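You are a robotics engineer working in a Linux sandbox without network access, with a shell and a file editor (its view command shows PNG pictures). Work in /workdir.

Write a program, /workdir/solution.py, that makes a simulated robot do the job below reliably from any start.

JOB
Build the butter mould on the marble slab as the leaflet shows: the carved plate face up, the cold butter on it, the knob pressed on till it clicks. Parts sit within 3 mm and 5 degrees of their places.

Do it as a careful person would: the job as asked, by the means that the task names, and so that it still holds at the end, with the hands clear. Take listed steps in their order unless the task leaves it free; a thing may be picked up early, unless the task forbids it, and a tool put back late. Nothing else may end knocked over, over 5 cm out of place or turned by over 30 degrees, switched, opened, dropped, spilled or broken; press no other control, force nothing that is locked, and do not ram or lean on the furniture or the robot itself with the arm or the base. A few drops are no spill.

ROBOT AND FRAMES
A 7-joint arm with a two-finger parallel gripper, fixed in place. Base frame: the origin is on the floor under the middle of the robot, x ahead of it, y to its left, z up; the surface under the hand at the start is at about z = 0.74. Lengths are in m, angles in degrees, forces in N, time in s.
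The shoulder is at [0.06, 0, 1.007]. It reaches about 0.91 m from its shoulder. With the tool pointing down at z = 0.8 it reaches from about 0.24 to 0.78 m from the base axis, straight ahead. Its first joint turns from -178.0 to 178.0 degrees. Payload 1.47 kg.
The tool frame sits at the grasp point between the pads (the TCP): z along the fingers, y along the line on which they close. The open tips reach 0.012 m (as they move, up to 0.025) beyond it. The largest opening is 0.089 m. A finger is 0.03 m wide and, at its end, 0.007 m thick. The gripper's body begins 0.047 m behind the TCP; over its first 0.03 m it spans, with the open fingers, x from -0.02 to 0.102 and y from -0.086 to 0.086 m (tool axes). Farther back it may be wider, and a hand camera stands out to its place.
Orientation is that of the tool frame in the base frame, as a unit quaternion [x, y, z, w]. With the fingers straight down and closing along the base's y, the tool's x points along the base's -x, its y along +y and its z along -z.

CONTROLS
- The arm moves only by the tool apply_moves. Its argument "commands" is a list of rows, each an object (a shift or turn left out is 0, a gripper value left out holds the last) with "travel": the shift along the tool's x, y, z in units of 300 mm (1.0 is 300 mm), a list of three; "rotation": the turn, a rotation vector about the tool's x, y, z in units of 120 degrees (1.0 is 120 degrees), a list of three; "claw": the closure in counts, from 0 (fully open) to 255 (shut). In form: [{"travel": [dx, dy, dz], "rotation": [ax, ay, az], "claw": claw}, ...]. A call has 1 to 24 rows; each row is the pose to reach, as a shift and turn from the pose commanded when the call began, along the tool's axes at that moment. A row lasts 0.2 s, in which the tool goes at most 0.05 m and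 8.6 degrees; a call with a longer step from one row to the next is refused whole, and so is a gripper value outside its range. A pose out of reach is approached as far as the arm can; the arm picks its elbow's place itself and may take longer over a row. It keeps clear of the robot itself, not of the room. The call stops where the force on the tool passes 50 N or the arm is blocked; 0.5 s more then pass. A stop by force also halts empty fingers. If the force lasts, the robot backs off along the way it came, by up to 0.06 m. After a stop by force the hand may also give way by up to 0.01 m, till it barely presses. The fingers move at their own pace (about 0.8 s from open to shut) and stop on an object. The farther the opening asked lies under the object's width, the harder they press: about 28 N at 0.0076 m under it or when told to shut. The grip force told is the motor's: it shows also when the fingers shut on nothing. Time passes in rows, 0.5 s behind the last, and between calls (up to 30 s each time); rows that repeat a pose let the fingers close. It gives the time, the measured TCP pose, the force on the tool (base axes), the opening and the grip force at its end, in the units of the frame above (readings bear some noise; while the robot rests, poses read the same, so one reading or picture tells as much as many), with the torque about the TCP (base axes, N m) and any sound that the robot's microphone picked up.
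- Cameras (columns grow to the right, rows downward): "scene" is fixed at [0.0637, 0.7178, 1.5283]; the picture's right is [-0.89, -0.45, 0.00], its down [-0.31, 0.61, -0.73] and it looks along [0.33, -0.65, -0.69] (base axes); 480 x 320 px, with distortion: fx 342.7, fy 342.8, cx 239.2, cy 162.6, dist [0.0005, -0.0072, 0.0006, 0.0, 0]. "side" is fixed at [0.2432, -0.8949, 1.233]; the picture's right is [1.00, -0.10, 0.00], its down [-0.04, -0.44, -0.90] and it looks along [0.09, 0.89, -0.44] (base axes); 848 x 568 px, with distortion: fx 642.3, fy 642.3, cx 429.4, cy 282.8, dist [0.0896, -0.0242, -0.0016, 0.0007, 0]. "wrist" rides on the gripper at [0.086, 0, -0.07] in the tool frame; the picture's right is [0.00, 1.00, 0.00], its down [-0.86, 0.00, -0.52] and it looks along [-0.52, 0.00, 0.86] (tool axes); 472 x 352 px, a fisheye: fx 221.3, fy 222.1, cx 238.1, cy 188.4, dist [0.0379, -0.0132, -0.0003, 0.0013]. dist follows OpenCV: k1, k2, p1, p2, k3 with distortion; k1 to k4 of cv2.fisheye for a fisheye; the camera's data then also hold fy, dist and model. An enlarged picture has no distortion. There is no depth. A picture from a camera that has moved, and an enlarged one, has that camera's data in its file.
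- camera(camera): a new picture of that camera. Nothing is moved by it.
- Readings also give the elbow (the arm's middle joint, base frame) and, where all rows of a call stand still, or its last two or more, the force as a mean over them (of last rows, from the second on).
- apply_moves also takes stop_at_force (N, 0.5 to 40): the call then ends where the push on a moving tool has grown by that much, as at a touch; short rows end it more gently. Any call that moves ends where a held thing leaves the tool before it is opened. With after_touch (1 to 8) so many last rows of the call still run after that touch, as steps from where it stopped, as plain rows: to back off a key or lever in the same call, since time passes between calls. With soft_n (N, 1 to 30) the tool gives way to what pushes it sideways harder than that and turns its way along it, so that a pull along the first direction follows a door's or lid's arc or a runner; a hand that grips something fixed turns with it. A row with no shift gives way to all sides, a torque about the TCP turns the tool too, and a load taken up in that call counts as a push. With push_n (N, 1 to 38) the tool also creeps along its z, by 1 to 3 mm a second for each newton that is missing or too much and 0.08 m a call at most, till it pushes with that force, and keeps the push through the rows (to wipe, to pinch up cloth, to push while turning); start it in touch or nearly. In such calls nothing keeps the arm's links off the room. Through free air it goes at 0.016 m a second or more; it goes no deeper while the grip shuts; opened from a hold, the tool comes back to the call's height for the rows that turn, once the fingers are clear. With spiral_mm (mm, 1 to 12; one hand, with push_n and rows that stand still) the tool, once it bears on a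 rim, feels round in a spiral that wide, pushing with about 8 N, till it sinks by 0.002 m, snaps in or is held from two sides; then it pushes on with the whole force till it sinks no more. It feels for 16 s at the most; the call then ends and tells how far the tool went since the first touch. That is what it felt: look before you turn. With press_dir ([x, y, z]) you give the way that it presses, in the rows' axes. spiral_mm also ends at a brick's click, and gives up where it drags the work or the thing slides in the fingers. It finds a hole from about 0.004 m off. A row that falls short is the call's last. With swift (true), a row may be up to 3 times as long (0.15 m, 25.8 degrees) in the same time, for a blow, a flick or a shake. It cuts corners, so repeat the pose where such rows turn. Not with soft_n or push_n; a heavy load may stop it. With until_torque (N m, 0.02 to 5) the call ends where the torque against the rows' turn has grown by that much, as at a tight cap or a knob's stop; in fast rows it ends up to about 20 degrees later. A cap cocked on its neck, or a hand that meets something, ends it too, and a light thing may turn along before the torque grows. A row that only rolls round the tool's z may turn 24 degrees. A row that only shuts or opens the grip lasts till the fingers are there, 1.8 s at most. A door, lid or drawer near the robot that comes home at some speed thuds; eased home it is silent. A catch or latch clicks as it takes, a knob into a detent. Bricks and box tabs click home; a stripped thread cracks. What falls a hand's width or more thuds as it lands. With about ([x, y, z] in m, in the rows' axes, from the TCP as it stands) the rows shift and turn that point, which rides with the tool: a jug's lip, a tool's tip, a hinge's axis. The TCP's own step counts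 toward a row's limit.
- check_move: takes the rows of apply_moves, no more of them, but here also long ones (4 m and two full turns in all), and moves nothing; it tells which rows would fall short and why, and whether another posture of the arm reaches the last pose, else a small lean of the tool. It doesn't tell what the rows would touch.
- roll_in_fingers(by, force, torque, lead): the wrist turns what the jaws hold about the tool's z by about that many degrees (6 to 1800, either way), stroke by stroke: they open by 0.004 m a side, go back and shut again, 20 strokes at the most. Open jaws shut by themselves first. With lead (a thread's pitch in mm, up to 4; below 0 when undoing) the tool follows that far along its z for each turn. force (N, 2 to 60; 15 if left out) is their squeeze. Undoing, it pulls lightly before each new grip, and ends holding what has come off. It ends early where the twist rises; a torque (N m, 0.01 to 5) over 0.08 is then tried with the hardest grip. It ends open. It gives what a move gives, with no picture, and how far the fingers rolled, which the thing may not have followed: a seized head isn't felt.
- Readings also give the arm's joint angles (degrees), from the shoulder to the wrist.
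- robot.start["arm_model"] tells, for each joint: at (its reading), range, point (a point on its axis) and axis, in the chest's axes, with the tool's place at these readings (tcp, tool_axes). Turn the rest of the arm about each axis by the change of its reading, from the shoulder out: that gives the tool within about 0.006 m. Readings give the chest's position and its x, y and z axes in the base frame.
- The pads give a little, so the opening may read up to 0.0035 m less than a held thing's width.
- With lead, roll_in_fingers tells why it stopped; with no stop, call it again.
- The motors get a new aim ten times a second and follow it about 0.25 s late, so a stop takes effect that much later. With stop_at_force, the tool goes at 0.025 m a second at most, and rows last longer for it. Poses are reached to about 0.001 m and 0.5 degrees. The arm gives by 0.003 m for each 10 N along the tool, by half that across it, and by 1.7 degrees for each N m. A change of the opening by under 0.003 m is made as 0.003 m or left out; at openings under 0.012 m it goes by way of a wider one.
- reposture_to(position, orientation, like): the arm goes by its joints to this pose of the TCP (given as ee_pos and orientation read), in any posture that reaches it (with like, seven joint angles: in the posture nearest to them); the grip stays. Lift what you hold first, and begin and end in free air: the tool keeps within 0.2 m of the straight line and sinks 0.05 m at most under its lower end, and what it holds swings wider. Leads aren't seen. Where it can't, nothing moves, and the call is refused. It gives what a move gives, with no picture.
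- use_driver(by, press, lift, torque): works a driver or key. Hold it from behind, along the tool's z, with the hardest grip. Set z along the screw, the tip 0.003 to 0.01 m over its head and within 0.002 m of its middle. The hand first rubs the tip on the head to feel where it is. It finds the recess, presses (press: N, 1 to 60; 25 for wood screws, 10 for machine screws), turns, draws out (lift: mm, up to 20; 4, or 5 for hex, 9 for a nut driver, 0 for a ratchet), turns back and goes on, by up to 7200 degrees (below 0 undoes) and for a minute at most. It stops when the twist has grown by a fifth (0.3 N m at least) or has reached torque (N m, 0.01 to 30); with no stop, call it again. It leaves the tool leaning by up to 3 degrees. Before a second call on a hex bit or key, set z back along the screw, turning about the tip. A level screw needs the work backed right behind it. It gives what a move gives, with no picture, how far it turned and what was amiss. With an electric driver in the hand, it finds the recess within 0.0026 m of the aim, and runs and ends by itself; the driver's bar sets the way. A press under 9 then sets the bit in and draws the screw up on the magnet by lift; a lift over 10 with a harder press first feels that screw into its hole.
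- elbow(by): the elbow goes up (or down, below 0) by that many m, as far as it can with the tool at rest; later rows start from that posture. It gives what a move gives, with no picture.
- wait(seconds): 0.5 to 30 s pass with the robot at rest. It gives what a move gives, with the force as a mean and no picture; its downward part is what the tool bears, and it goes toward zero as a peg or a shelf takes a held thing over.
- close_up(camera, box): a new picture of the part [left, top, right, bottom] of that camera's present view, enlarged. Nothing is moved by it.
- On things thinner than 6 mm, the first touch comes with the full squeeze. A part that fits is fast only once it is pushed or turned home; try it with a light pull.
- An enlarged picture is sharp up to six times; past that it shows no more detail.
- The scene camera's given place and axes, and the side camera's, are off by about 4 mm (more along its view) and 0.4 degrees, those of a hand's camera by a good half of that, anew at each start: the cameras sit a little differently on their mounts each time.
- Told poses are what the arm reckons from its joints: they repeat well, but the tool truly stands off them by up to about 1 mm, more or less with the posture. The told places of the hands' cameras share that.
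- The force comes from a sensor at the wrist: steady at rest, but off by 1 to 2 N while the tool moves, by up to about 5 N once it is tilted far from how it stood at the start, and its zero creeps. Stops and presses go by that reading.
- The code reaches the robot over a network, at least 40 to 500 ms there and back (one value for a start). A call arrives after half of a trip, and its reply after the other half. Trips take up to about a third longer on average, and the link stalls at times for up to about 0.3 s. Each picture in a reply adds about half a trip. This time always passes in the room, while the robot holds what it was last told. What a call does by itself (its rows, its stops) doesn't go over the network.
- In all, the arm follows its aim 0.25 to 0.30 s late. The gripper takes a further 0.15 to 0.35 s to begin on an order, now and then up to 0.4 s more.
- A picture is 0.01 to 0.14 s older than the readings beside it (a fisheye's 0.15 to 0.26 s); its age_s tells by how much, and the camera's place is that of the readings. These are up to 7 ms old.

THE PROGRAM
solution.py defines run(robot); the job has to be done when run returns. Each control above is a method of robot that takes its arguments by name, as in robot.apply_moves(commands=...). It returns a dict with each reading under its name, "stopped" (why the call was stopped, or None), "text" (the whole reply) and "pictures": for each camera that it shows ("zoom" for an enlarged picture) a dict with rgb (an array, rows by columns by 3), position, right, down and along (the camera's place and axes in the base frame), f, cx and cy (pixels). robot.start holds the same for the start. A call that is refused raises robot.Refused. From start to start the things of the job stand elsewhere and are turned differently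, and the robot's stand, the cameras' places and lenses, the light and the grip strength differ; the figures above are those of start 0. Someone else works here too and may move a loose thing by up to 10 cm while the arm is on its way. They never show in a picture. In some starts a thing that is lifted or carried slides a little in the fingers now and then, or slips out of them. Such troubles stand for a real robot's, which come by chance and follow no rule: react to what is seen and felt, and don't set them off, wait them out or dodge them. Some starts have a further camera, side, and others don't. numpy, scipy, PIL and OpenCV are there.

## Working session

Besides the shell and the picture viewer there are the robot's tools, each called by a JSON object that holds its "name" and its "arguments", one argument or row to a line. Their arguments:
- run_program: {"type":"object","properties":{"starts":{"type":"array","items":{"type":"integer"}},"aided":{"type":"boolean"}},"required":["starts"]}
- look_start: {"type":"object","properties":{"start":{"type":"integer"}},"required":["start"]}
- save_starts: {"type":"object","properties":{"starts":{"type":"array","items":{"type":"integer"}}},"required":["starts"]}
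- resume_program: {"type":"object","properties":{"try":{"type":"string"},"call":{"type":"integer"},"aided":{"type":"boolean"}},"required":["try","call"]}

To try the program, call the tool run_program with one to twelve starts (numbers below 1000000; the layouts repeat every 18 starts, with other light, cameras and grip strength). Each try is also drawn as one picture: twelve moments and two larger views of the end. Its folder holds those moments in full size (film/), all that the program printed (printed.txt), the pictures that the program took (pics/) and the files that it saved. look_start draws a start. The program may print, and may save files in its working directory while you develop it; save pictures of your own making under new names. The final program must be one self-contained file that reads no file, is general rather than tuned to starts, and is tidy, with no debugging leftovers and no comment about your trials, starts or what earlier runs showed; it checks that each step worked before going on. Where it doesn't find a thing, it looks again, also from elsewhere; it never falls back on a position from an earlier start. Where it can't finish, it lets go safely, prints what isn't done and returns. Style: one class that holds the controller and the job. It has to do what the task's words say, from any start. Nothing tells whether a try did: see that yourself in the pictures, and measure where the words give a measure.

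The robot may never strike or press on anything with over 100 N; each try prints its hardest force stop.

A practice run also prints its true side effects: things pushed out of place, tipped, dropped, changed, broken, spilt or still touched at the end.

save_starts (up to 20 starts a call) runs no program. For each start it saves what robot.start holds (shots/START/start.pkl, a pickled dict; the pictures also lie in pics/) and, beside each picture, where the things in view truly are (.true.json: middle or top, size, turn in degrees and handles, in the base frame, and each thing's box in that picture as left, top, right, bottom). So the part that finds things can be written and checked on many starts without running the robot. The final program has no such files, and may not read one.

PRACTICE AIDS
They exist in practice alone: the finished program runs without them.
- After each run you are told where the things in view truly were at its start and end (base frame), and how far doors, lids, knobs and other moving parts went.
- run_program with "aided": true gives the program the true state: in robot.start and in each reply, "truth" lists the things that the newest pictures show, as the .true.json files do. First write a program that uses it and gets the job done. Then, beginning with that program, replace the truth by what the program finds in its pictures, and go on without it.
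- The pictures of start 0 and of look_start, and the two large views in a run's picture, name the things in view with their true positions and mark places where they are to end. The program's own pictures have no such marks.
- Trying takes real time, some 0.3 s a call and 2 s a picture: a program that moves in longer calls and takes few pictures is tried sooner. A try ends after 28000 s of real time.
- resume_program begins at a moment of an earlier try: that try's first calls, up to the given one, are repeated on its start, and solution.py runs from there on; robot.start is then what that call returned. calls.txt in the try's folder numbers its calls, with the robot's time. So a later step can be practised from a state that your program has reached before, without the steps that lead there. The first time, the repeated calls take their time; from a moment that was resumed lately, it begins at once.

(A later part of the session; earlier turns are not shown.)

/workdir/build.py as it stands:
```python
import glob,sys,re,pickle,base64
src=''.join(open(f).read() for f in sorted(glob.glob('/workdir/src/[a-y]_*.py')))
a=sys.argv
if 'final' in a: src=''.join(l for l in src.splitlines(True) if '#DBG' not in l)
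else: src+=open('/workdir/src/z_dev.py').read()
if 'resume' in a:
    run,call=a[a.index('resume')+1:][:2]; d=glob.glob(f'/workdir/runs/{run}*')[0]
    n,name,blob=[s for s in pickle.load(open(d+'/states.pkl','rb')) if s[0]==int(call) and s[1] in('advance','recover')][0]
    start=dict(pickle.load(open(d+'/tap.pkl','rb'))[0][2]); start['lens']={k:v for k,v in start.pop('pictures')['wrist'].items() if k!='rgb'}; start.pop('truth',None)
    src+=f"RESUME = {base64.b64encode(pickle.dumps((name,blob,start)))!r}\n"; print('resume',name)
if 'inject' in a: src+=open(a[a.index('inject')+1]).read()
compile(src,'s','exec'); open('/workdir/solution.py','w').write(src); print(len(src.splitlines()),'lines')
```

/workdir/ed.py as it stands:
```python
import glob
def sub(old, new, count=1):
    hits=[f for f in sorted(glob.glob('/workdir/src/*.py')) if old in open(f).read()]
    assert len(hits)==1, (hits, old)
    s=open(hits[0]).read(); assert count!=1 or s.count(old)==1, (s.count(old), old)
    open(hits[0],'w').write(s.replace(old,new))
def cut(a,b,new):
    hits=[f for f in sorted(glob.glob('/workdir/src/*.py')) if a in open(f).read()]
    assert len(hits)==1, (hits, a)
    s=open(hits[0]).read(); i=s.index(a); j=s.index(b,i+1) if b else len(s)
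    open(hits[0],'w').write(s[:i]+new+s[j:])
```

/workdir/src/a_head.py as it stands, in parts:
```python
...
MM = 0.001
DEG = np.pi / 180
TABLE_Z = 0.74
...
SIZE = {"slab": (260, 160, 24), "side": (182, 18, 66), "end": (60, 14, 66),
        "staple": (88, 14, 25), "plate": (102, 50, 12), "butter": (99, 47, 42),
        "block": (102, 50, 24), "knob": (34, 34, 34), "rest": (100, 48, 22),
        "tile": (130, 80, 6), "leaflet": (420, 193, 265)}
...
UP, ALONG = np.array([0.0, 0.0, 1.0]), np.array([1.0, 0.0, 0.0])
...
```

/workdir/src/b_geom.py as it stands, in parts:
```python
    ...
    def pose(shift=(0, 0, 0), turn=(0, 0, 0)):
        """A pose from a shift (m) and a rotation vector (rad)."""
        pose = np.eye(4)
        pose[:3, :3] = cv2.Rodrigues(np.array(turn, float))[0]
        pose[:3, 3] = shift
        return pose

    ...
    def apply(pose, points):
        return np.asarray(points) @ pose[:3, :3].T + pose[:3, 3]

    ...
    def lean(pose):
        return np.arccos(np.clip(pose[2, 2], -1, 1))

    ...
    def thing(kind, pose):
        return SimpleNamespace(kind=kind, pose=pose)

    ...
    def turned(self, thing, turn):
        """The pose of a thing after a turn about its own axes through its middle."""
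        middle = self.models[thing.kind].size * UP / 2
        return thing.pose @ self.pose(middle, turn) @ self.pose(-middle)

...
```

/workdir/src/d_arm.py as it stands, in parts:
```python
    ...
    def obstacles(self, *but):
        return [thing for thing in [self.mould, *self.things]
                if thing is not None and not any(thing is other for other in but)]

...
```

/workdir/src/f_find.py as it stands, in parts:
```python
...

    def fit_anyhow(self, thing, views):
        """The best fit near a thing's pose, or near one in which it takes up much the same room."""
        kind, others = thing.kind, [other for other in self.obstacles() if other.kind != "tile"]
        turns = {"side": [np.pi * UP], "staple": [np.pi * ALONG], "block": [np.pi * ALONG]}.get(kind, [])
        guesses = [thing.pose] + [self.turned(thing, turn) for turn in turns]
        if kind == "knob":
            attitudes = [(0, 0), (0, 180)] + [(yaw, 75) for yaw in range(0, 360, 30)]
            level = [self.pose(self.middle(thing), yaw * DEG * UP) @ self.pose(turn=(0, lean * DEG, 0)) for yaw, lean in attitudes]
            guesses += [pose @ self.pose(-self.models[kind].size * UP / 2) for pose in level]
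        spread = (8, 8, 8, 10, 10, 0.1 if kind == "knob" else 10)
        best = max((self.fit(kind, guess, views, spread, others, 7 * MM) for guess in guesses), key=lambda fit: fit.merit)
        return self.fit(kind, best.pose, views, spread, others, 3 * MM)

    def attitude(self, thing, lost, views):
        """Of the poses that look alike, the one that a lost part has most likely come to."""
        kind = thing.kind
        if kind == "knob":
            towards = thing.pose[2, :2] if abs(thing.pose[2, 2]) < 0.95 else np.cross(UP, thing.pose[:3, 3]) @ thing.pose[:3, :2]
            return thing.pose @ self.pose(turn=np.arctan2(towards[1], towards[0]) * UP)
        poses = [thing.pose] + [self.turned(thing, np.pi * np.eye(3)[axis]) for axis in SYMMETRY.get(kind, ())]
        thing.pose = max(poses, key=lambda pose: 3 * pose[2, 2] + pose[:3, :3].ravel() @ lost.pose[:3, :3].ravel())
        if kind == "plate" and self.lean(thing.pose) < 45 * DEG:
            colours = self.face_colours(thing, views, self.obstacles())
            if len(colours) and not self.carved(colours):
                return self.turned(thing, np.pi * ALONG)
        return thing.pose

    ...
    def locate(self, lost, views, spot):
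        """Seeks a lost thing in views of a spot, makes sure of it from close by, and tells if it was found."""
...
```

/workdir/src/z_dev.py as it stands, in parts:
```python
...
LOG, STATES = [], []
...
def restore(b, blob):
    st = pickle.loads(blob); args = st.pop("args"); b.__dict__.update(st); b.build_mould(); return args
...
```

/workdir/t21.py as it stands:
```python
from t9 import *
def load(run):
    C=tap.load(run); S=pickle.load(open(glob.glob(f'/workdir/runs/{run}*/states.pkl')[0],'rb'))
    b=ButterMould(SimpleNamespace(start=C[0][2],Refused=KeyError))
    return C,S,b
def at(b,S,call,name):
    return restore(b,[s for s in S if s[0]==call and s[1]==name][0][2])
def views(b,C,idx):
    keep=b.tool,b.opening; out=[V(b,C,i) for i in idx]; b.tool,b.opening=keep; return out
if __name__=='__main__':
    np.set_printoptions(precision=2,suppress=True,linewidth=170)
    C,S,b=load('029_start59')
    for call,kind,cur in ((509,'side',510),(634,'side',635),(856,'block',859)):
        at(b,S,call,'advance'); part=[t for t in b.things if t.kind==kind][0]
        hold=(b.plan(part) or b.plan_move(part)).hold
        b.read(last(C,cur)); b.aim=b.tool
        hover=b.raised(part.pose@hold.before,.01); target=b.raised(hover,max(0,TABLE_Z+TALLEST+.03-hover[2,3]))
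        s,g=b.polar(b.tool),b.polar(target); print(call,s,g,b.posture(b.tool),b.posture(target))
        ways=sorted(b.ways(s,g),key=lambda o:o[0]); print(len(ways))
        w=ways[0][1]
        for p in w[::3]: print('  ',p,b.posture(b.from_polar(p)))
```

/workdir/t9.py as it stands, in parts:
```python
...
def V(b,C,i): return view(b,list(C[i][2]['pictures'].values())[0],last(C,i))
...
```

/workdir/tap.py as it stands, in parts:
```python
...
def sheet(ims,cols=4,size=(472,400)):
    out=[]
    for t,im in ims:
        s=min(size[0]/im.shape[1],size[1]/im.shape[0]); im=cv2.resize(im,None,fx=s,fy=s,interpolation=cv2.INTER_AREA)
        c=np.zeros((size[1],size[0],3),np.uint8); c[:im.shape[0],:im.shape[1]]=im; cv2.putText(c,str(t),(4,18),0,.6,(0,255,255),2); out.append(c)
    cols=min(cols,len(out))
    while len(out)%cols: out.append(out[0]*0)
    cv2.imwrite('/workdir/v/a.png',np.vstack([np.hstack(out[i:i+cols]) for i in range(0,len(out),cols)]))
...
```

View /workdir/v/a.png

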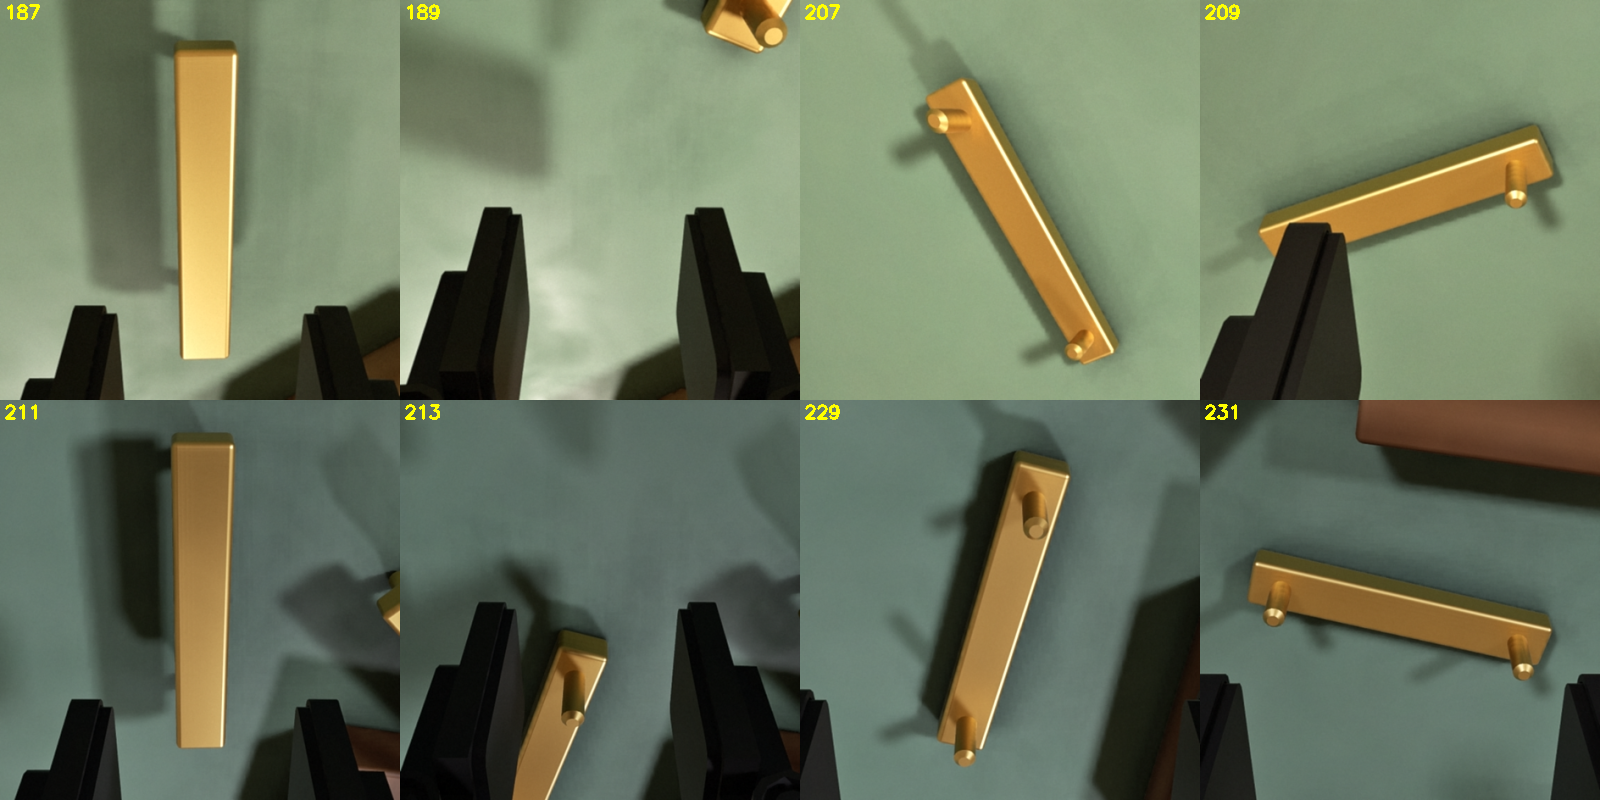

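```bash
cd /workdir && cat > e11.py <<'EOF'
from ed import *
sub('''        """The pose of a thing after a turn about its own axes through its middle."""
        middle = self.models[thing.kind].size * UP / 2
        return thing.pose @ self.pose(middle, turn) @ self.pose(-middle)''',
'''        """The pose of a thing after a turn about its own axes through its core."""
        pivot = self.models[thing.kind].core.mean(0)
        return thing.pose @ self.pose(pivot, turn) @ self.pose(-pivot)''')
cut('''    def fit_anyhow(self''','''    def attitude(self''','''    def fit_anyhow(self, thing, views):
        """The best fit above the counter near a thing's pose, or near one that takes up much the same room."""
        def fit(guess, reach):
            fitted = self.fit(kind, guess, views, (8, 8, 8, 10, 10, 0.1 if kind == "knob" else 10), others, reach)
            if self.apply(fitted.pose, self.models[kind].points)[:, 2].min() < TABLE_Z - 6 * MM:
                fitted.support, fitted.merit = 0.0, -np.inf
            return fitted

        kind, others = thing.kind, [other for other in self.obstacles() if other.kind != "tile"]
        turns = {"side": [180 * UP], "staple": np.outer((90, 180, 270), ALONG), "block": [180 * ALONG]}.get(kind, [])
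        guesses = [thing.pose] + [self.turned(thing, turn * DEG) for turn in turns]
        if kind == "knob":
            attitudes = [(0, 0), (0, 180)] + [(yaw, 75) for yaw in range(0, 360, 30)]
            level = [self.pose(self.middle(thing), yaw * DEG * UP) @ self.pose(turn=(0, lean * DEG, 0)) for yaw, lean in attitudes]
            guesses += [pose @ self.pose(-self.models[kind].size * UP / 2) for pose in level]
        return fit(max((fit(guess, 7 * MM) for guess in guesses), key=lambda fitted: fitted.merit).pose, 3 * MM)

''')
EOF
python3 e11.py; cat > t45.py <<'EOF'
from t21 import *
import os,time
np.set_printoptions(precision=2,suppress=True,linewidth=190)
part=int(sys.argv[1]); k=0
for d in sorted(sum([glob.glob(f'runs/{p}*') for p in sys.argv[2:]],[])):
    run=os.path.basename(d)
    S=pickle.load(open(d+'/states.pkl','rb'))
    if not any(s[1]=='locate' for s in S): continue
    k+=1
    if k%2!=part: continue
    C,S,b=load(run); b.tied=1
    V(b,C,next(i for i in range(1,20) if C[i][0]=="camera"))
    for j,(n,name,blob) in enumerate(S):
        if name!='locate': continue
        lost,vi,spot=restore(b,blob)
        end=S[j+1][0] if j+1<len(S) else len(C)-1
        ci=[i for i in range(n+1,end+1) if C[i][0] in('camera','close_up')][:4]
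        vs=views(b,C,vi); close=views(b,C,ci); b.circle=lambda *a:close
        t0=time.time(); ok=b.locate(lost,vs,spot)
        line=f"{run} {n} {lost.kind} {time.time()-t0:.0f}s "
        if ok:
            th=b.things[-1]; T=[t for i in ci for t in C[i][2].get('truth',[]) if NAME.get(t['name'])==lost.kind]
            mid=b.apply(th.pose,(0,0,.0165 if lost.kind=='block' else SIZE[lost.kind][2]/2000))
            if T:
                t=min(T,key=lambda t:np.linalg.norm(t['centre']-mid))
                line+=f"err {(mid-t['centre'])*1000} tilt {b.lean(th.pose)/DEG:.0f} ({t['tilt']}) sup {LOG[-1].split()[3]}"
        else: line+='NOT FOUND '+LOG[-1]
        print(line,flush=True)
EOF
(OMP_NUM_THREADS=1 python3 t45.py 0 030 032 033 > o0.txt 2>&1 &  OMP_NUM_THREADS=1 python3 t45.py 1 030 032 033 > o1.txt 2>&1; wait); cat o0.txt o1.txt
```

```text
030_start62 222 block 7s err [ 0.93 -0.26 -0.64] tilt 1 (0) sup 0.789
030_start62 360 block 7s err [ 0.92 -0.31 -0.59] tilt 0 (0) sup 0.877
030_start68 144 side 8s err [-0.09  0.17  1.1 ] tilt 1 (0) sup 0.674
030_start68 206 side 8s err [ 0.4  -0.56  0.45] tilt 0 (0) sup 0.808
030_start68 310 staple 9s err [ 0.08 -0.    1.09] tilt 88 (90) sup 0.742
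030_start70 184 end 5s err [-0.    0.13  1.8 ] tilt 0 (0) sup 0.693
032_start74 254 staple 9s err [0.05 0.25 1.17] tilt 180 (180) sup 0.949
032_start74 337 staple 10s err [-0.32  0.29  1.06] tilt 180 (180) sup 0.909
032_start79 204 staple 9s err [-0.03  0.39  0.5 ] tilt 90 (90) sup 0.819
033_start87 63 plate 6s err [ 0.04 -0.53  0.25] tilt 0 (0) sup 0.945
033_start92 201 staple 9s err [ 0.44 -0.21 -0.07] tilt 179 (180) sup 0.835
033_start95 231 staple 9s err [-0.39 -0.25  0.19] tilt 91 (90) sup 0.886
030_start59 372 knob 17s err [-0.16 -0.2  -0.34] tilt 1 (0) sup 0.699
030_start66 254 block 7s err [-0.2   0.33  0.49] tilt 0 (0) sup 0.698
030_start69 279 staple 9s err [ 0.78 -0.64 -1.58] tilt 90 (90) sup 0.908
030_start69 385 staple 9s err [ 1.22  0.12 -1.2 ] tilt 90 (90) sup 0.903
030_start69 488 block 7s err [ 0.24  0.11 -0.58] tilt 1 (0) sup 0.822
032_start73 202 staple 9s err [-0.36  0.12  0.52] tilt 179 (180) sup 0.872
032_start73 263 staple 9s err [-0.74  0.3  -0.25] tilt 87 (90) sup 0.933
032_start77 305 staple 9s err [0.73 0.58 0.16] tilt 90 (90) sup 0.92
032_start77 414 staple 9s err [1.15 0.54 0.09] tilt 89 (90) sup 0.912
032_start82 288 block 7s err [-0.39 -0.37  0.2 ] tilt 0 (0) sup 0.894
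032_start82 353 knob 18s err [ 0.42 -0.55 -0.43] tilt 72 (73) sup 0.865
032_start82 417 knob 17s err [-0.24 -0.73  0.18] tilt 0 (0) sup 0.82
033_start89 223 staple 9s err [0.74 0.61 0.13] tilt 180 (180) sup 0.896
033_start89 294 staple 9s err [0.26 0.24 0.31] tilt 178 (180) sup 0.775
033_start94 234 end 5s err [-0.25  0.06 -0.07] tilt 0 (0) sup 0.902
033_start94 275 end 5s err [-0.46  0.37  0.01] tilt 0 (0) sup 0.854
033_start94 314 end 6s err [-0.6  -0.06  0.08] tilt 0 (0) sup 0.936
033_start94 427 block 7s err [-0.42  0.16  0.66] tilt 0 (0) sup 0.939
```

```bash
cd /workdir && python3 build.py resume 033_start92 189
```

```text
resume recover
1902 lines
```

{"name": "resume_program", "arguments": {
  "try": "033_start92",
  "call": 189,
  "aided": true
}}

```text
start 92: the program ran to its end; ended at 600 s after 179 calls; force stops 0; side effects: none; picture: runs/034_start92/film.png
truly, at the start (base frame, m): marble slab middle [0.529, -0.078, 0.761], turned 1.0 degrees; grooved side middle [0.486, 0.152, 0.773], turned 48.0 degrees; end board middle [0.599, 0.105, 0.773], turned -93.0 degrees; brass staple middle [0.551, -0.228, 0.752], turned 72.0 degrees; grooved side middle [0.439, 0.324, 0.773], turned 134.0 degrees; end board middle [0.575, 0.029, 0.773], turned -85.0 degrees; brass staple middle [0.654, -0.346, 0.752], turned -125.0 degrees; carved plate middle [0.445, -0.333, 0.746], turned 30.0 degrees; cold butter middle [0.411, -0.55, 0.766], turned 46.0 degrees; pressing block middle [0.544, -0.338, 0.756], turned -89.0 degrees; wooden knob middle [0.363, -0.231, 0.757], turned 168.0 degrees; butter tile middle [0.426, -0.478, 0.743], turned -87.0 degrees; staple rest middle [0.56, -0.46, 0.751], turned -90.0 degrees
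truly, at the end (base frame, m): marble slab middle [0.529, -0.078, 0.761], turned 1.0 degrees; grooved side middle [0.529, -0.043, 0.797], turned 1.0 degrees; end board middle [0.471, -0.079, 0.797], turned -179.0 degrees; brass staple middle [0.451, -0.079, 0.826], turned 1.0 degrees; grooved side middle [0.53, -0.113, 0.797], turned -179.0 degrees; end board middle [0.589, -0.078, 0.797], turned -179.0 degrees; brass staple middle [0.607, -0.077, 0.826], turned 1.0 degrees; carved plate middle [0.529, -0.078, 0.77], turned 1.0 degrees; cold butter middle [0.529, -0.078, 0.797], turned -179.0 degrees; pressing block middle [0.53, -0.078, 0.834], turned 1.0 degrees; wooden knob middle [0.53, -0.078, 0.859], turned -161.0 degrees; leaflet middle [0.846, -0.01, 0.873], turned -83.0 degrees; staple rest middle [0.56, -0.46, 0.751], turned -90.0 degrees; butter tile middle [0.426, -0.478, 0.743], turned -87.0 degrees
The butter mould is built.
```

```bash
cd /workdir && python3 build.py
```

```text
1901 lines
```

{"name": "run_program", "arguments": {
  "starts": [96,97,98,99,100,101,102,103,104,105,106,107],
  "aided": true
}}

```text
start 96: the program ran to its end; ended at 510 s after 321 calls; force stops 0; side effects: none; picture: runs/035_start96/film.png
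truly, at the start (base frame, m): marble slab middle [0.514, -0.004, 0.761], turned 90.0 degrees; grooved side middle [0.547, 0.339, 0.773], turned 180.0 degrees; end board middle [0.475, 0.24, 0.773], turned -111.0 degrees; brass staple middle [0.344, -0.207, 0.752], turned 105.0 degrees; grooved side middle [0.342, 0.189, 0.773], turned 103.0 degrees; end board middle [0.467, 0.187, 0.773], turned -93.0 degrees; brass staple middle [0.637, -0.311, 0.752], turned 113.0 degrees; carved plate middle [0.525, -0.252, 0.746], turned -178.0 degrees; cold butter middle [0.35, -0.38, 0.766], turned 173.0 degrees; pressing block middle [0.36, -0.048, 0.756], turned -131.0 degrees; wooden knob middle [0.66, -0.14, 0.757], turned -30.0 degrees
truly, at the end (base frame, m): marble slab middle [0.514, -0.004, 0.761], turned 90.0 degrees; grooved side middle [0.55, -0.004, 0.797], turned -90.0 degrees; end board middle [0.514, -0.063, 0.797], turned -90.0 degrees; brass staple middle [0.515, -0.082, 0.826], turned 91.0 degrees; grooved side middle [0.479, -0.004, 0.797], turned 90.0 degrees; end board middle [0.514, 0.055, 0.797], turned -90.0 degrees; brass staple middle [0.514, 0.075, 0.826], turned -90.0 degrees; carved plate middle [0.514, -0.004, 0.77], turned -90.0 degrees; cold butter middle [0.515, -0.004, 0.797], turned -90.0 degrees; pressing block middle [0.515, -0.003, 0.834], turned -90.0 degrees; wooden knob middle [0.515, -0.003, 0.859], turned 1.0 degrees; leaflet middle [0.825, -0.074, 0.873], turned -95.0 degrees
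Looking again: the plate is not where it was.
The butter mould is built.

start 97: the program ran to its end; ended at 459 s after 300 calls; force stops 0; side effects: none; picture: runs/035_start97/film.png
truly, at the start (base frame, m): marble slab middle [0.434, 0.1, 0.761], turned -20.0 degrees; grooved side middle [0.321, 0.317, 0.773], turned -57.0 degrees; end board middle [0.505, 0.412, 0.773], turned -101.0 degrees; brass staple middle [0.514, -0.279, 0.756], turned -147.0 degrees; grooved side middle [0.447, 0.363, 0.773], turned -90.0 degrees; end board middle [0.529, 0.313, 0.773], turned -60.0 degrees; brass staple middle [0.269, -0.189, 0.752], turned 27.0 degrees; carved plate middle [0.394, -0.125, 0.746], turned -104.0 degrees; cold butter middle [0.305, -0.349, 0.766], turned 68.0 degrees; pressing block middle [0.626, -0.223, 0.756], turned 67.0 degrees; wooden knob middle [0.606, -0.075, 0.757], turned 177.0 degrees; staple rest middle [0.465, -0.296, 0.751], turned -105.0 degrees; butter tile middle [0.359, -0.282, 0.743], turned -94.0 degrees; leaflet middle [0.751, 0.227, 0.873], turned -86.0 degrees
truly, at the end (base frame, m): marble slab middle [0.434, 0.1, 0.761], turned -20.0 degrees; grooved side middle [0.448, 0.133, 0.797], turned -20.0 degrees; end board middle [0.491, 0.08, 0.797], turned 160.0 degrees; brass staple middle [0.508, 0.072, 0.826], turned -20.0 degrees; grooved side middle [0.423, 0.067, 0.797], turned 160.0 degrees; end board middle [0.379, 0.121, 0.797], turned -21.0 degrees; brass staple middle [0.362, 0.127, 0.826], turned 160.0 degrees; carved plate middle [0.435, 0.1, 0.77], turned -20.0 degrees; cold butter middle [0.436, 0.1, 0.797], turned 160.0 degrees; pressing block middle [0.435, 0.1, 0.834], turned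 159.0 degrees; wooden knob middle [0.435, 0.1, 0.859], turned -174.0 degrees; leaflet middle [0.751, 0.227, 0.873], turned -86.0 degrees
The butter mould is built.

start 98: the program ran to its end; ended at 466 s after 295 calls; force stops 0; side effects: none; picture: runs/035_start98/film.png
truly, at the start (base frame, m): marble slab middle [0.472, 0.066, 0.761], turned -169.0 degrees; grooved side middle [0.392, 0.374, 0.773], turned -107.0 degrees; end board middle [0.6, 0.348, 0.773], turned -88.0 degrees; brass staple middle [0.51, -0.214, 0.752], turned -149.0 degrees; grooved side middle [0.466, 0.295, 0.773], turned -91.0 degrees; end board middle [0.523, 0.2, 0.773], turned -89.0 degrees; brass staple middle [0.545, -0.084, 0.752], turned -127.0 degrees; carved plate middle [0.61, -0.321, 0.746], turned -95.0 degrees; cold butter middle [0.305, -0.169, 0.761], turned -90.0 degrees; pressing block middle [0.429, -0.102, 0.756], turned 8.0 degrees; wooden knob middle [0.422, -0.505, 0.757], turned 174.0 degrees; butter tile middle [0.39, -0.37, 0.743], turned -90.0 degrees; staple rest middle [0.51, -0.36, 0.751], turned -90.0 degrees
truly, at the end (base frame, m): marble slab middle [0.472, 0.066, 0.761], turned -169.0 degrees; grooved side middle [0.479, 0.032, 0.797], turned -169.0 degrees; end board middle [0.415, 0.056, 0.797], turned -169.0 degrees; brass staple middle [0.396, 0.051, 0.826], turned -169.0 degrees; grooved side middle [0.466, 0.101, 0.797], turned 11.0 degrees; end board middle [0.531, 0.079, 0.797], turned -169.0 degrees; brass staple middle [0.55, 0.082, 0.826], turned -169.0 degrees; carved plate middle [0.473, 0.066, 0.77], turned 11.0 degrees; cold butter middle [0.471, 0.066, 0.797], turned 11.0 degrees; pressing block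 middle [0.472, 0.066, 0.834], turned 11.0 degrees; wooden knob middle [0.472, 0.066, 0.859], turned -115.0 degrees; leaflet middle [0.807, -0.071, 0.873], turned -91.0 degrees
The butter mould is built.

start 99: the program ran to its end; ended at 613 s after 342 calls; force stops 0; side effects: none; picture: runs/035_start99/film.png
truly, at the start (base frame, m): marble slab middle [0.381, 0.091, 0.761], turned -84.0 degrees; grooved side middle [0.48, 0.465, 0.773], turned 77.0 degrees; end board middle [0.568, 0.427, 0.773], turned -68.0 degrees; brass staple middle [0.698, -0.274, 0.752], turned 136.0 degrees; grooved side middle [0.658, 0.367, 0.773], turned 89.0 degrees; end board middle [0.514, 0.295, 0.773], turned -86.0 degrees; brass staple middle [0.43, -0.38, 0.752], turned -47.0 degrees; carved plate middle [0.603, -0.066, 0.746], turned -165.0 degrees; cold butter middle [0.315, -0.285, 0.765], turned -175.0 degrees; pressing block middle [0.537, 0.185, 0.756], turned -114.0 degrees; wooden knob middle [0.403, -0.175, 0.757], turned -177.0 degrees; leaflet middle [0.823, 0.111, 0.873], turned -85.0 degrees
truly, at the end (base frame, m): marble slab middle [0.381, 0.091, 0.761], turned -84.0 degrees; grooved side middle [0.415, 0.095, 0.797], turned -84.0 degrees; end board middle [0.374, 0.15, 0.797], turned -84.0 degrees; brass staple middle [0.388, 0.014, 0.827], turned 96.0 degrees; grooved side middle [0.346, 0.088, 0.797], turned 96.0 degrees; end board middle [0.386, 0.033, 0.797], turned -84.0 degrees; brass staple middle [0.373, 0.17, 0.827], turned 96.0 degrees; carved plate middle [0.38, 0.092, 0.77], turned -84.0 degrees; cold butter middle [0.382, 0.091, 0.797], turned -84.0 degrees; pressing block middle [0.382, 0.091, 0.834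], turned -84.0 degrees; wooden knob middle [0.382, 0.091, 0.859], turned -142.0 degrees
The butter mould is built.

start 100: the program ran to its end; ended at 478 s after 301 calls; force stops 0; side effects: none; picture: runs/035_start100/film.png
truly, at the start (base frame, m): marble slab middle [0.591, -0.147, 0.761], turned -84.0 degrees; grooved side middle [0.419, 0.275, 0.773], turned 116.0 degrees; end board middle [0.718, 0.221, 0.773], turned -100.0 degrees; brass staple middle [0.666, -0.362, 0.752], turned -13.0 degrees; grooved side middle [0.515, 0.219, 0.773], turned -99.0 degrees; end board middle [0.585, 0.179, 0.773], turned -103.0 degrees; brass staple middle [0.556, -0.534, 0.752], turned 10.0 degrees; carved plate middle [0.375, -0.282, 0.746], turned -84.0 degrees; cold butter middle [0.421, -0.127, 0.761], turned 121.0 degrees; pressing block middle [0.357, -0.492, 0.756], turned -91.0 degrees; wooden knob middle [0.401, 0.034, 0.757], turned 165.0 degrees
truly, at the end (base frame, m): marble slab middle [0.591, -0.147, 0.761], turned -84.0 degrees; grooved side middle [0.556, -0.151, 0.797], turned 96.0 degrees; end board middle [0.583, -0.088, 0.797], turned -83.0 degrees; brass staple middle [0.6, -0.225, 0.826], turned 97.0 degrees; grooved side middle [0.626, -0.142, 0.797], turned -83.0 degrees; end board middle [0.596, -0.205, 0.797], turned -83.0 degrees; brass staple middle [0.582, -0.069, 0.826], turned 97.0 degrees; carved plate middle [0.591, -0.148, 0.77], turned -83.0 degrees; cold butter middle [0.591, -0.146, 0.797], turned 97.0 degrees; pressing block middle [0.59, -0.147, 0.834], turned -83.0 degrees; wooden knob middle [0.59, -0.147, 0.859], turned 142.0 degrees; leaflet middle [0.861, -0.035, 0.873], turned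 -95.0 degrees; staple rest middle [0.56, -0.41, 0.751], turned -90.0 degrees; butter tile middle [0.44, -0.42, 0.743], turned -90.0 degrees
The butter mould is built.

start 101: the program ran to its end; ended at 529 s after 302 calls; force stops 0; side effects: none; picture: runs/035_start101/film.png
truly, at the start (base frame, m): marble slab middle [0.535, -0.033, 0.761], turned 85.0 degrees; grooved side middle [0.404, 0.099, 0.773], turned -85.0 degrees; end board middle [0.512, 0.239, 0.773], turned -60.0 degrees; brass staple middle [0.303, -0.38, 0.752], turned 121.0 degrees; grooved side middle [0.444, 0.367, 0.773], turned -143.0 degrees; end board middle [0.586, 0.177, 0.773], turned -104.0 degrees; brass staple middle [0.334, -0.112, 0.752], turned 57.0 degrees; carved plate middle [0.347, -0.261, 0.746], turned 70.0 degrees; cold butter middle [0.487, -0.533, 0.761], turned 14.0 degrees; pressing block middle [0.514, -0.263, 0.756], turned -61.0 degrees; wooden knob middle [0.621, -0.22, 0.757], turned -105.0 degrees; leaflet middle [0.811, -0.022, 0.873], turned -85.0 degrees
truly, at the end (base frame, m): marble slab middle [0.535, -0.033, 0.761], turned 85.0 degrees; grooved side middle [0.569, -0.037, 0.797], turned -95.0 degrees; end board middle [0.529, -0.092, 0.797], turned -95.0 degrees; brass staple middle [0.527, -0.111, 0.826], turned 85.0 degrees; grooved side middle [0.499, -0.03, 0.797], turned 85.0 degrees; end board middle [0.539, 0.025, 0.797], turned -95.0 degrees; brass staple middle [0.542, 0.044, 0.826], turned 85.0 degrees; carved plate middle [0.535, -0.033, 0.77], turned 84.0 degrees; cold butter middle [0.536, -0.033, 0.797], turned 85.0 degrees; pressing block middle [0.535, -0.033, 0.834], turned -95.0 degrees; wooden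 knob middle [0.535, -0.033, 0.859], turned -80.0 degrees; leaflet middle [0.811, -0.022, 0.873], turned -85.0 degrees
The butter mould is built.

start 102: the program ran to its end; ended at 756 s after 445 calls; force stops 0; side effects: none; picture: runs/035_start102/film.png
truly, at the start (base frame, m): marble slab middle [0.409, 0.113, 0.761], turned -120.0 degrees; grooved side middle [0.328, 0.4, 0.773], turned -127.0 degrees; end board middle [0.539, 0.435, 0.773], turned -56.0 degrees; brass staple middle [0.627, -0.151, 0.752], turned -66.0 degrees; grooved side middle [0.415, 0.38, 0.773], turned -90.0 degrees; end board middle [0.575, 0.341, 0.773], turned -63.0 degrees; brass staple middle [0.7, -0.247, 0.752], turned -8.0 degrees; carved plate middle [0.307, -0.126, 0.746], turned -144.0 degrees; cold butter middle [0.27, -0.331, 0.764], turned -63.0 degrees; pressing block middle [0.437, -0.131, 0.756], turned -110.0 degrees; wooden knob middle [0.543, -0.133, 0.757], turned -57.0 degrees; staple rest middle [0.46, -0.26, 0.751], turned -90.0 degrees; butter tile middle [0.34, -0.27, 0.743], turned -90.0 degrees
truly, at the end (base frame, m): marble slab middle [0.409, 0.113, 0.761], turned -120.0 degrees; grooved side middle [0.379, 0.131, 0.797], turned 60.0 degrees; end board middle [0.38, 0.062, 0.797], turned -119.0 degrees; brass staple middle [0.37, 0.046, 0.826], turned 60.0 degrees; grooved side middle [0.44, 0.096, 0.797], turned -120.0 degrees; end board middle [0.439, 0.166, 0.797], turned -120.0 degrees; brass staple middle [0.448, 0.181, 0.826], turned -119.0 degrees; carved plate middle [0.409, 0.114, 0.77], turned -120.0 degrees; cold butter middle [0.411, 0.113, 0.797], turned 60.0 degrees; pressing block middle [0.41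, 0.114, 0.834], turned -120.0 degrees; wooden knob middle [0.41, 0.114, 0.859], turned -27.0 degrees; leaflet middle [0.737, 0.109, 0.873], turned -89.0 degrees; staple rest middle [0.46, -0.26, 0.751], turned -90.0 degrees; butter tile middle [0.34, -0.27, 0.743], turned -90.0 degrees
Looking again: the staple slipped out of the fingers.
Looking again: the staple slipped out of the fingers.
Looking again: the staple is not where it was.
The butter mould is built.

start 103: the program ran to its end; ended at 42 s after 27 calls; force stops 0; side effects: none; picture: runs/035_start103/film.png
truly, at the start (base frame, m): marble slab middle [0.544, 0.106, 0.761], turned -166.0 degrees; grooved side middle [0.55, 0.393, 0.773], turned -52.0 degrees; end board middle [0.653, 0.308, 0.773], turned -127.0 degrees; brass staple middle [0.591, -0.065, 0.752], turned 110.0 degrees; grooved side middle [0.43, 0.325, 0.773], turned -68.0 degrees; end board middle [0.683, 0.253, 0.773], turned -84.0 degrees; brass staple middle [0.632, -0.259, 0.752], turned 1.0 degrees; carved plate middle [0.437, -0.126, 0.746], turned 168.0 degrees; cold butter middle [0.447, -0.282, 0.767], turned -12.0 degrees; pressing block middle [0.701, -0.198, 0.756], turned 86.0 degrees; wooden knob middle [0.582, -0.169, 0.757], turned -141.0 degrees; butter tile middle [0.492, -0.271, 0.743], turned -87.0 degrees
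truly, at the end (base frame, m): marble slab middle [0.544, 0.106, 0.761], turned -166.0 degrees; grooved side middle [0.55, 0.393, 0.773], turned -52.0 degrees; end board middle [0.653, 0.308, 0.773], turned -127.0 degrees; brass staple middle [0.591, -0.065, 0.752], turned 110.0 degrees; grooved side middle [0.43, 0.325, 0.773], turned -68.0 degrees; end board middle [0.683, 0.253, 0.773], turned -84.0 degrees; brass staple middle [0.632, -0.259, 0.752], turned 1.0 degrees; carved plate middle [0.437, -0.126, 0.746], turned 168.0 degrees; cold butter middle [0.447, -0.282, 0.767], turned -12.0 degrees; pressing block middle [0.701, -0.198, 0.756], turned 86.0 degrees; wooden knob middle [0.582, -0.169, 0.757], turned -141.0 degrees
Not done: plate, butter, side, side, end, end, staple, staple, block, knob (the counter is not in view).

start 104: the program ran to its end; ended at 800 s after 437 calls; force stops 0; side effects: none; picture: runs/035_start104/film.png
truly, at the start (base frame, m): marble slab middle [0.43, 0.0, 0.761], turned -90.0 degrees; grooved side middle [0.415, 0.326, 0.773], turned -93.0 degrees; end board middle [0.564, 0.285, 0.773], turned -122.0 degrees; brass staple middle [0.295, -0.158, 0.752], turned 96.0 degrees; grooved side middle [0.281, 0.081, 0.773], turned 111.0 degrees; end board middle [0.497, 0.212, 0.773], turned -90.0 degrees; brass staple middle [0.571, -0.1, 0.752], turned 4.0 degrees; carved plate middle [0.521, -0.22, 0.746], turned -64.0 degrees; cold butter middle [0.291, -0.382, 0.767], turned -108.0 degrees; pressing block middle [0.668, -0.344, 0.756], turned -88.0 degrees; wooden knob middle [0.558, 0.097, 0.757], turned 57.0 degrees; leaflet middle [0.723, 0.029, 0.873], turned -90.0 degrees
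truly, at the end (base frame, m): marble slab middle [0.43, 0.0, 0.761], turned -90.0 degrees; grooved side middle [0.464, 0.0, 0.797], turned -90.0 degrees; end board middle [0.429, -0.059, 0.797], turned 90.0 degrees; brass staple middle [0.429, -0.078, 0.826], turned -90.0 degrees; grooved side middle [0.394, 0.0, 0.797], turned 90.0 degrees; end board middle [0.429, 0.059, 0.797], turned -90.0 degrees; brass staple middle [0.429, 0.078, 0.826], turned 90.0 degrees; carved plate middle [0.43, 0.0, 0.77], turned -90.0 degrees; cold butter middle [0.431, 0.001, 0.797], turned -90.0 degrees; pressing block middle [0.429, -0.001, 0.834], turned -90.0 degrees; wooden knob middle [0.429, -0.001, 0.859], turned 48.0 degrees; leaflet middle [0.723, 0.029, 0.873], turned -90.0 degrees
Looking again: the knob is not where it was.
Looking again: the knob is not where it was.
Looking again: the knob is not where it was.
Looking again: the knob is not where it was.
The butter mould is built.

start 105: the program ran to its end; ended at 2293 s after 953 calls; force stops 0; side effects: none; picture: runs/035_start105/film.png
truly, at the start (base frame, m): marble slab middle [0.525, 0.043, 0.761], turned 76.0 degrees; grooved side middle [0.434, 0.31, 0.773], turned 60.0 degrees; end board middle [0.648, 0.274, 0.773], turned -122.0 degrees; brass staple middle [0.302, -0.243, 0.752], turned 150.0 degrees; grooved side middle [0.323, 0.291, 0.773], turned 101.0 degrees; end board middle [0.625, 0.219, 0.773], turned -93.0 degrees; brass staple middle [0.646, -0.243, 0.752], turned 172.0 degrees; carved plate middle [0.323, -0.108, 0.746], turned -79.0 degrees; cold butter middle [0.396, -0.327, 0.766], turned -116.0 degrees; pressing block middle [0.4, -0.17, 0.756],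 turned -89.0 degrees; wooden knob middle [0.34, 0.014, 0.757], turned 45.0 degrees
truly, at the end (base frame, m): marble slab middle [0.525, 0.043, 0.761], turned 76.0 degrees; grooved side middle [0.374, 0.315, 0.831], turned -30.0 degrees; end board middle [0.648, 0.274, 0.773], turned -122.0 degrees; brass staple middle [0.302, -0.243, 0.752], turned 150.0 degrees; grooved side middle [0.491, 0.052, 0.797], turned 76.0 degrees; end board middle [0.625, 0.219, 0.773], turned -93.0 degrees; brass staple middle [0.646, -0.243, 0.752], turned 172.0 degrees; carved plate middle [0.525, 0.044, 0.77], turned 76.0 degrees; cold butter middle [0.525, 0.043, 0.797], turned -104.0 degrees; pressing block middle [0.4, -0.17, 0.756], turned -89.0 degrees; wooden knob middle [0.34, 0.014, 0.757], turned 45.0 degrees
he side is not free.
Looking again: the way to the side is not free.
Looking again: the way to the side is not free.
Looking again: the way to the side is not free.
Looking again: the way to the side is not free.
Looking again: the way to the side is not free.
Looking again: the way to the side is not free.
Looking again: the way to the side is not free.
Looking again: the way to the side is not free.
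Looking again: the way to the side is not free.
Looking again: the way to the side is not free.
Looking again: the way to the side is not free.
Looking again: the way to the side is not free.
Looking again: the way to the side is not free.
Looking again: the way to the side is not free.
Looking again: the way to the side is not free.
Looking again: the way to the side is not free.
Looking again: the way to the side is not free.
Looking again: the way to the side is not free.
Looking again: the way to the side is not free.
Looking again: the way to the side is not free.
Looking again: the way to the side is not free.
Looking again: the way to the side is not free.
Looking again: the way to the side is not free.
Looking again: the way to the side is not free.
Looking again: the way to the side is not free.
Looking again: the way to the side is not free.
Looking again: the way to the side is not free.
Looking again: the way to the side is not free.
Looking again: the way to the side is not free.
Looking again: the way to the side is not free.
Looking again: the way to the side is not free.
Looking again: the way to the side is not free.
Looking again: the way to the side is not free.
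Looking again: the way to the side is not free.
Looking again: the way to the side is not free.
Looking again: the way to the side is not free.
Looking again: the way to the side is not free.
Looking again: the way to the side is not free.
Looking again: the way to the side is not free.
Looking again: the way to the side is not free.
Looking again: the way to the side is not free.
Looking again: the way to the side is not free.
Looking again: the way to the side is not free.
Looking again: the way to the side is not free.
Looking again: the way to the side is not free.
Looking again: the way to the side is not free.
Looking again: the way to the side is not free.
Looking again: the way to the side is not free.
Looking again: the way to the side is not free.
Looking again: the way to the side is not free.
Not done: side, end, end, staple, staple, block, knob (too many steps failed).

start 106: the program ran to its end; ended at 479 s after 241 calls; force stops 0; side effects: none; picture: runs/035_start106/film.png
truly, at the start (base frame, m): marble slab middle [0.52, 0.062, 0.761], turned -167.0 degrees; grooved side middle [0.402, 0.35, 0.773], turned -169.0 degrees; end board middle [0.603, 0.435, 0.773], turned -124.0 degrees; brass staple middle [0.318, -0.004, 0.752], turned -56.0 degrees; grooved side middle [0.341, 0.158, 0.773], turned -87.0 degrees; end board middle [0.563, 0.335, 0.773], turned -100.0 degrees; brass staple middle [0.617, -0.36, 0.752], turned 136.0 degrees; carved plate middle [0.353, -0.147, 0.746], turned -33.0 degrees; cold butter middle [0.368, -0.306, 0.766], turned -135.0 degrees; pressing block middle [0.461, -0.14, 0.756], turned -97.0 degrees; wooden knob middle [0.598, -0.087, 0.757], turned -7.0 degrees; staple rest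 middle [0.51, -0.26, 0.751], turned -90.0 degrees; butter tile middle [0.419, -0.315, 0.743], turned -82.0 degrees; leaflet middle [0.82, 0.059, 0.873], turned -78.0 degrees
truly, at the end (base frame, m): marble slab middle [0.52, 0.062, 0.761], turned -167.0 degrees; grooved side middle [0.529, 0.029, 0.797], turned -167.0 degrees; end board middle [0.463, 0.048, 0.797], turned -167.0 degrees; brass staple middle [0.597, 0.081, 0.826], turned 13.0 degrees; grooved side middle [0.513, 0.097, 0.797], turned 14.0 degrees; end board middle [0.578, 0.077, 0.797], turned -167.0 degrees; brass staple middle [0.687, -0.412, 0.752], turned -44.0 degrees; carved plate middle [0.52, 0.063, 0.77], turned 13.0 degrees; cold butter middle [0.52, 0.062, 0.797], turned -167.0 degrees; pressing block middle [0.461, -0.14, 0.756], turned -97.0 degrees; wooden knob middle [0.598, -0.087, 0.757], turned -7.0 degrees; leaflet middle [0.82, 0.059, 0.873], turned -78.0 degrees; staple rest middle [0.51, -0.26, 0.751], turned -90.0 degrees
Looking again: the staple is not where it was.
Not done: staple, block, knob (the staple can't be taken where it lies).

start 107: the program ran to its end; ended at 722 s after 413 calls; force stops 0; side effects: none; picture: runs/035_start107/film.png
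truly, at the start (base frame, m): marble slab middle [0.426, 0.035, 0.761], turned -8.0 degrees; grooved side middle [0.339, 0.285, 0.773], turned -103.0 degrees; end board middle [0.435, 0.368, 0.773], turned -108.0 degrees; brass staple middle [0.498, -0.444, 0.752], turned -126.0 degrees; grooved side middle [0.716, 0.259, 0.773], turned 125.0 degrees; end board middle [0.54, 0.239, 0.773], turned -100.0 degrees; brass staple middle [0.583, -0.455, 0.752], turned 11.0 degrees; carved plate middle [0.387, -0.164, 0.746], turned 137.0 degrees; cold butter middle [0.344, -0.422, 0.767], turned 149.0 degrees; pressing block middle [0.58, -0.171, 0.756], turned -76.0 degrees; wooden knob middle [0.483, -0.136, 0.757], turned 126.0 degrees
truly, at the end (base frame, m): marble slab middle [0.426, 0.035, 0.761], turned -8.0 degrees; grooved side middle [0.421, 0.0, 0.797], turned 172.0 degrees; end board middle [0.485, 0.027, 0.797], turned -8.0 degrees; brass staple middle [0.349, 0.046, 0.826], turned -8.0 degrees; grooved side middle [0.431, 0.069, 0.797], turned -8.0 degrees; end board middle [0.368, 0.042, 0.797], turned 172.0 degrees; brass staple middle [0.503, 0.023, 0.826], turned -9.0 degrees; carved plate middle [0.426, 0.034, 0.77], turned 172.0 degrees; cold butter middle [0.426, 0.034, 0.797], turned 172.0 degrees; pressing block middle [0.425, 0.034, 0.834], turned -8.0 degrees; wooden knob middle [0.425, 0.034, 0.859], turned 148.0 degrees
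Looking again: the end slipped out of the fingers.
Looking again: the end slipped out of the fingers.
The butter mould is built.
```

```bash
cd /workdir && cat runs/035_start103/log.txt | cut -c1-200; cat > t46.py <<'EOF'
from t21 import *
np.set_printoptions(precision=2,suppress=True,linewidth=190)
C=tap.load('035_start103')
ims=[(k,p['rgb'][...,::-1]) for k,p in C[0][2]['pictures'].items()]
ims+=[(i,list(C[i][2]['pictures'].values())[0]['rgb'][...,::-1]) for i in range(1,len(C)) if C[i][0]=='camera'][::2]
tap.sheet(ims,cols=3,size=(472,352))
for n,im in ims: print(n,np.median(im[::3,::3].reshape(-1,3),axis=0)[::-1])
EOF
python3 t46.py
```

```text
  15 elbow [24.6, 24.6, 30.2, 72.5, 0.1, 87.2, -95.5] None
cpu 1
scene [125. 107.  84.]
wrist [144. 115.  80.]
side [155. 126.  99.]
3 [146. 115.  69.]
7 [141. 120.  81.]
11 [159. 134.  91.]
16 [141. 111.  71.]
20 [153. 115.  76.]
24 [157. 120.  75.]
```

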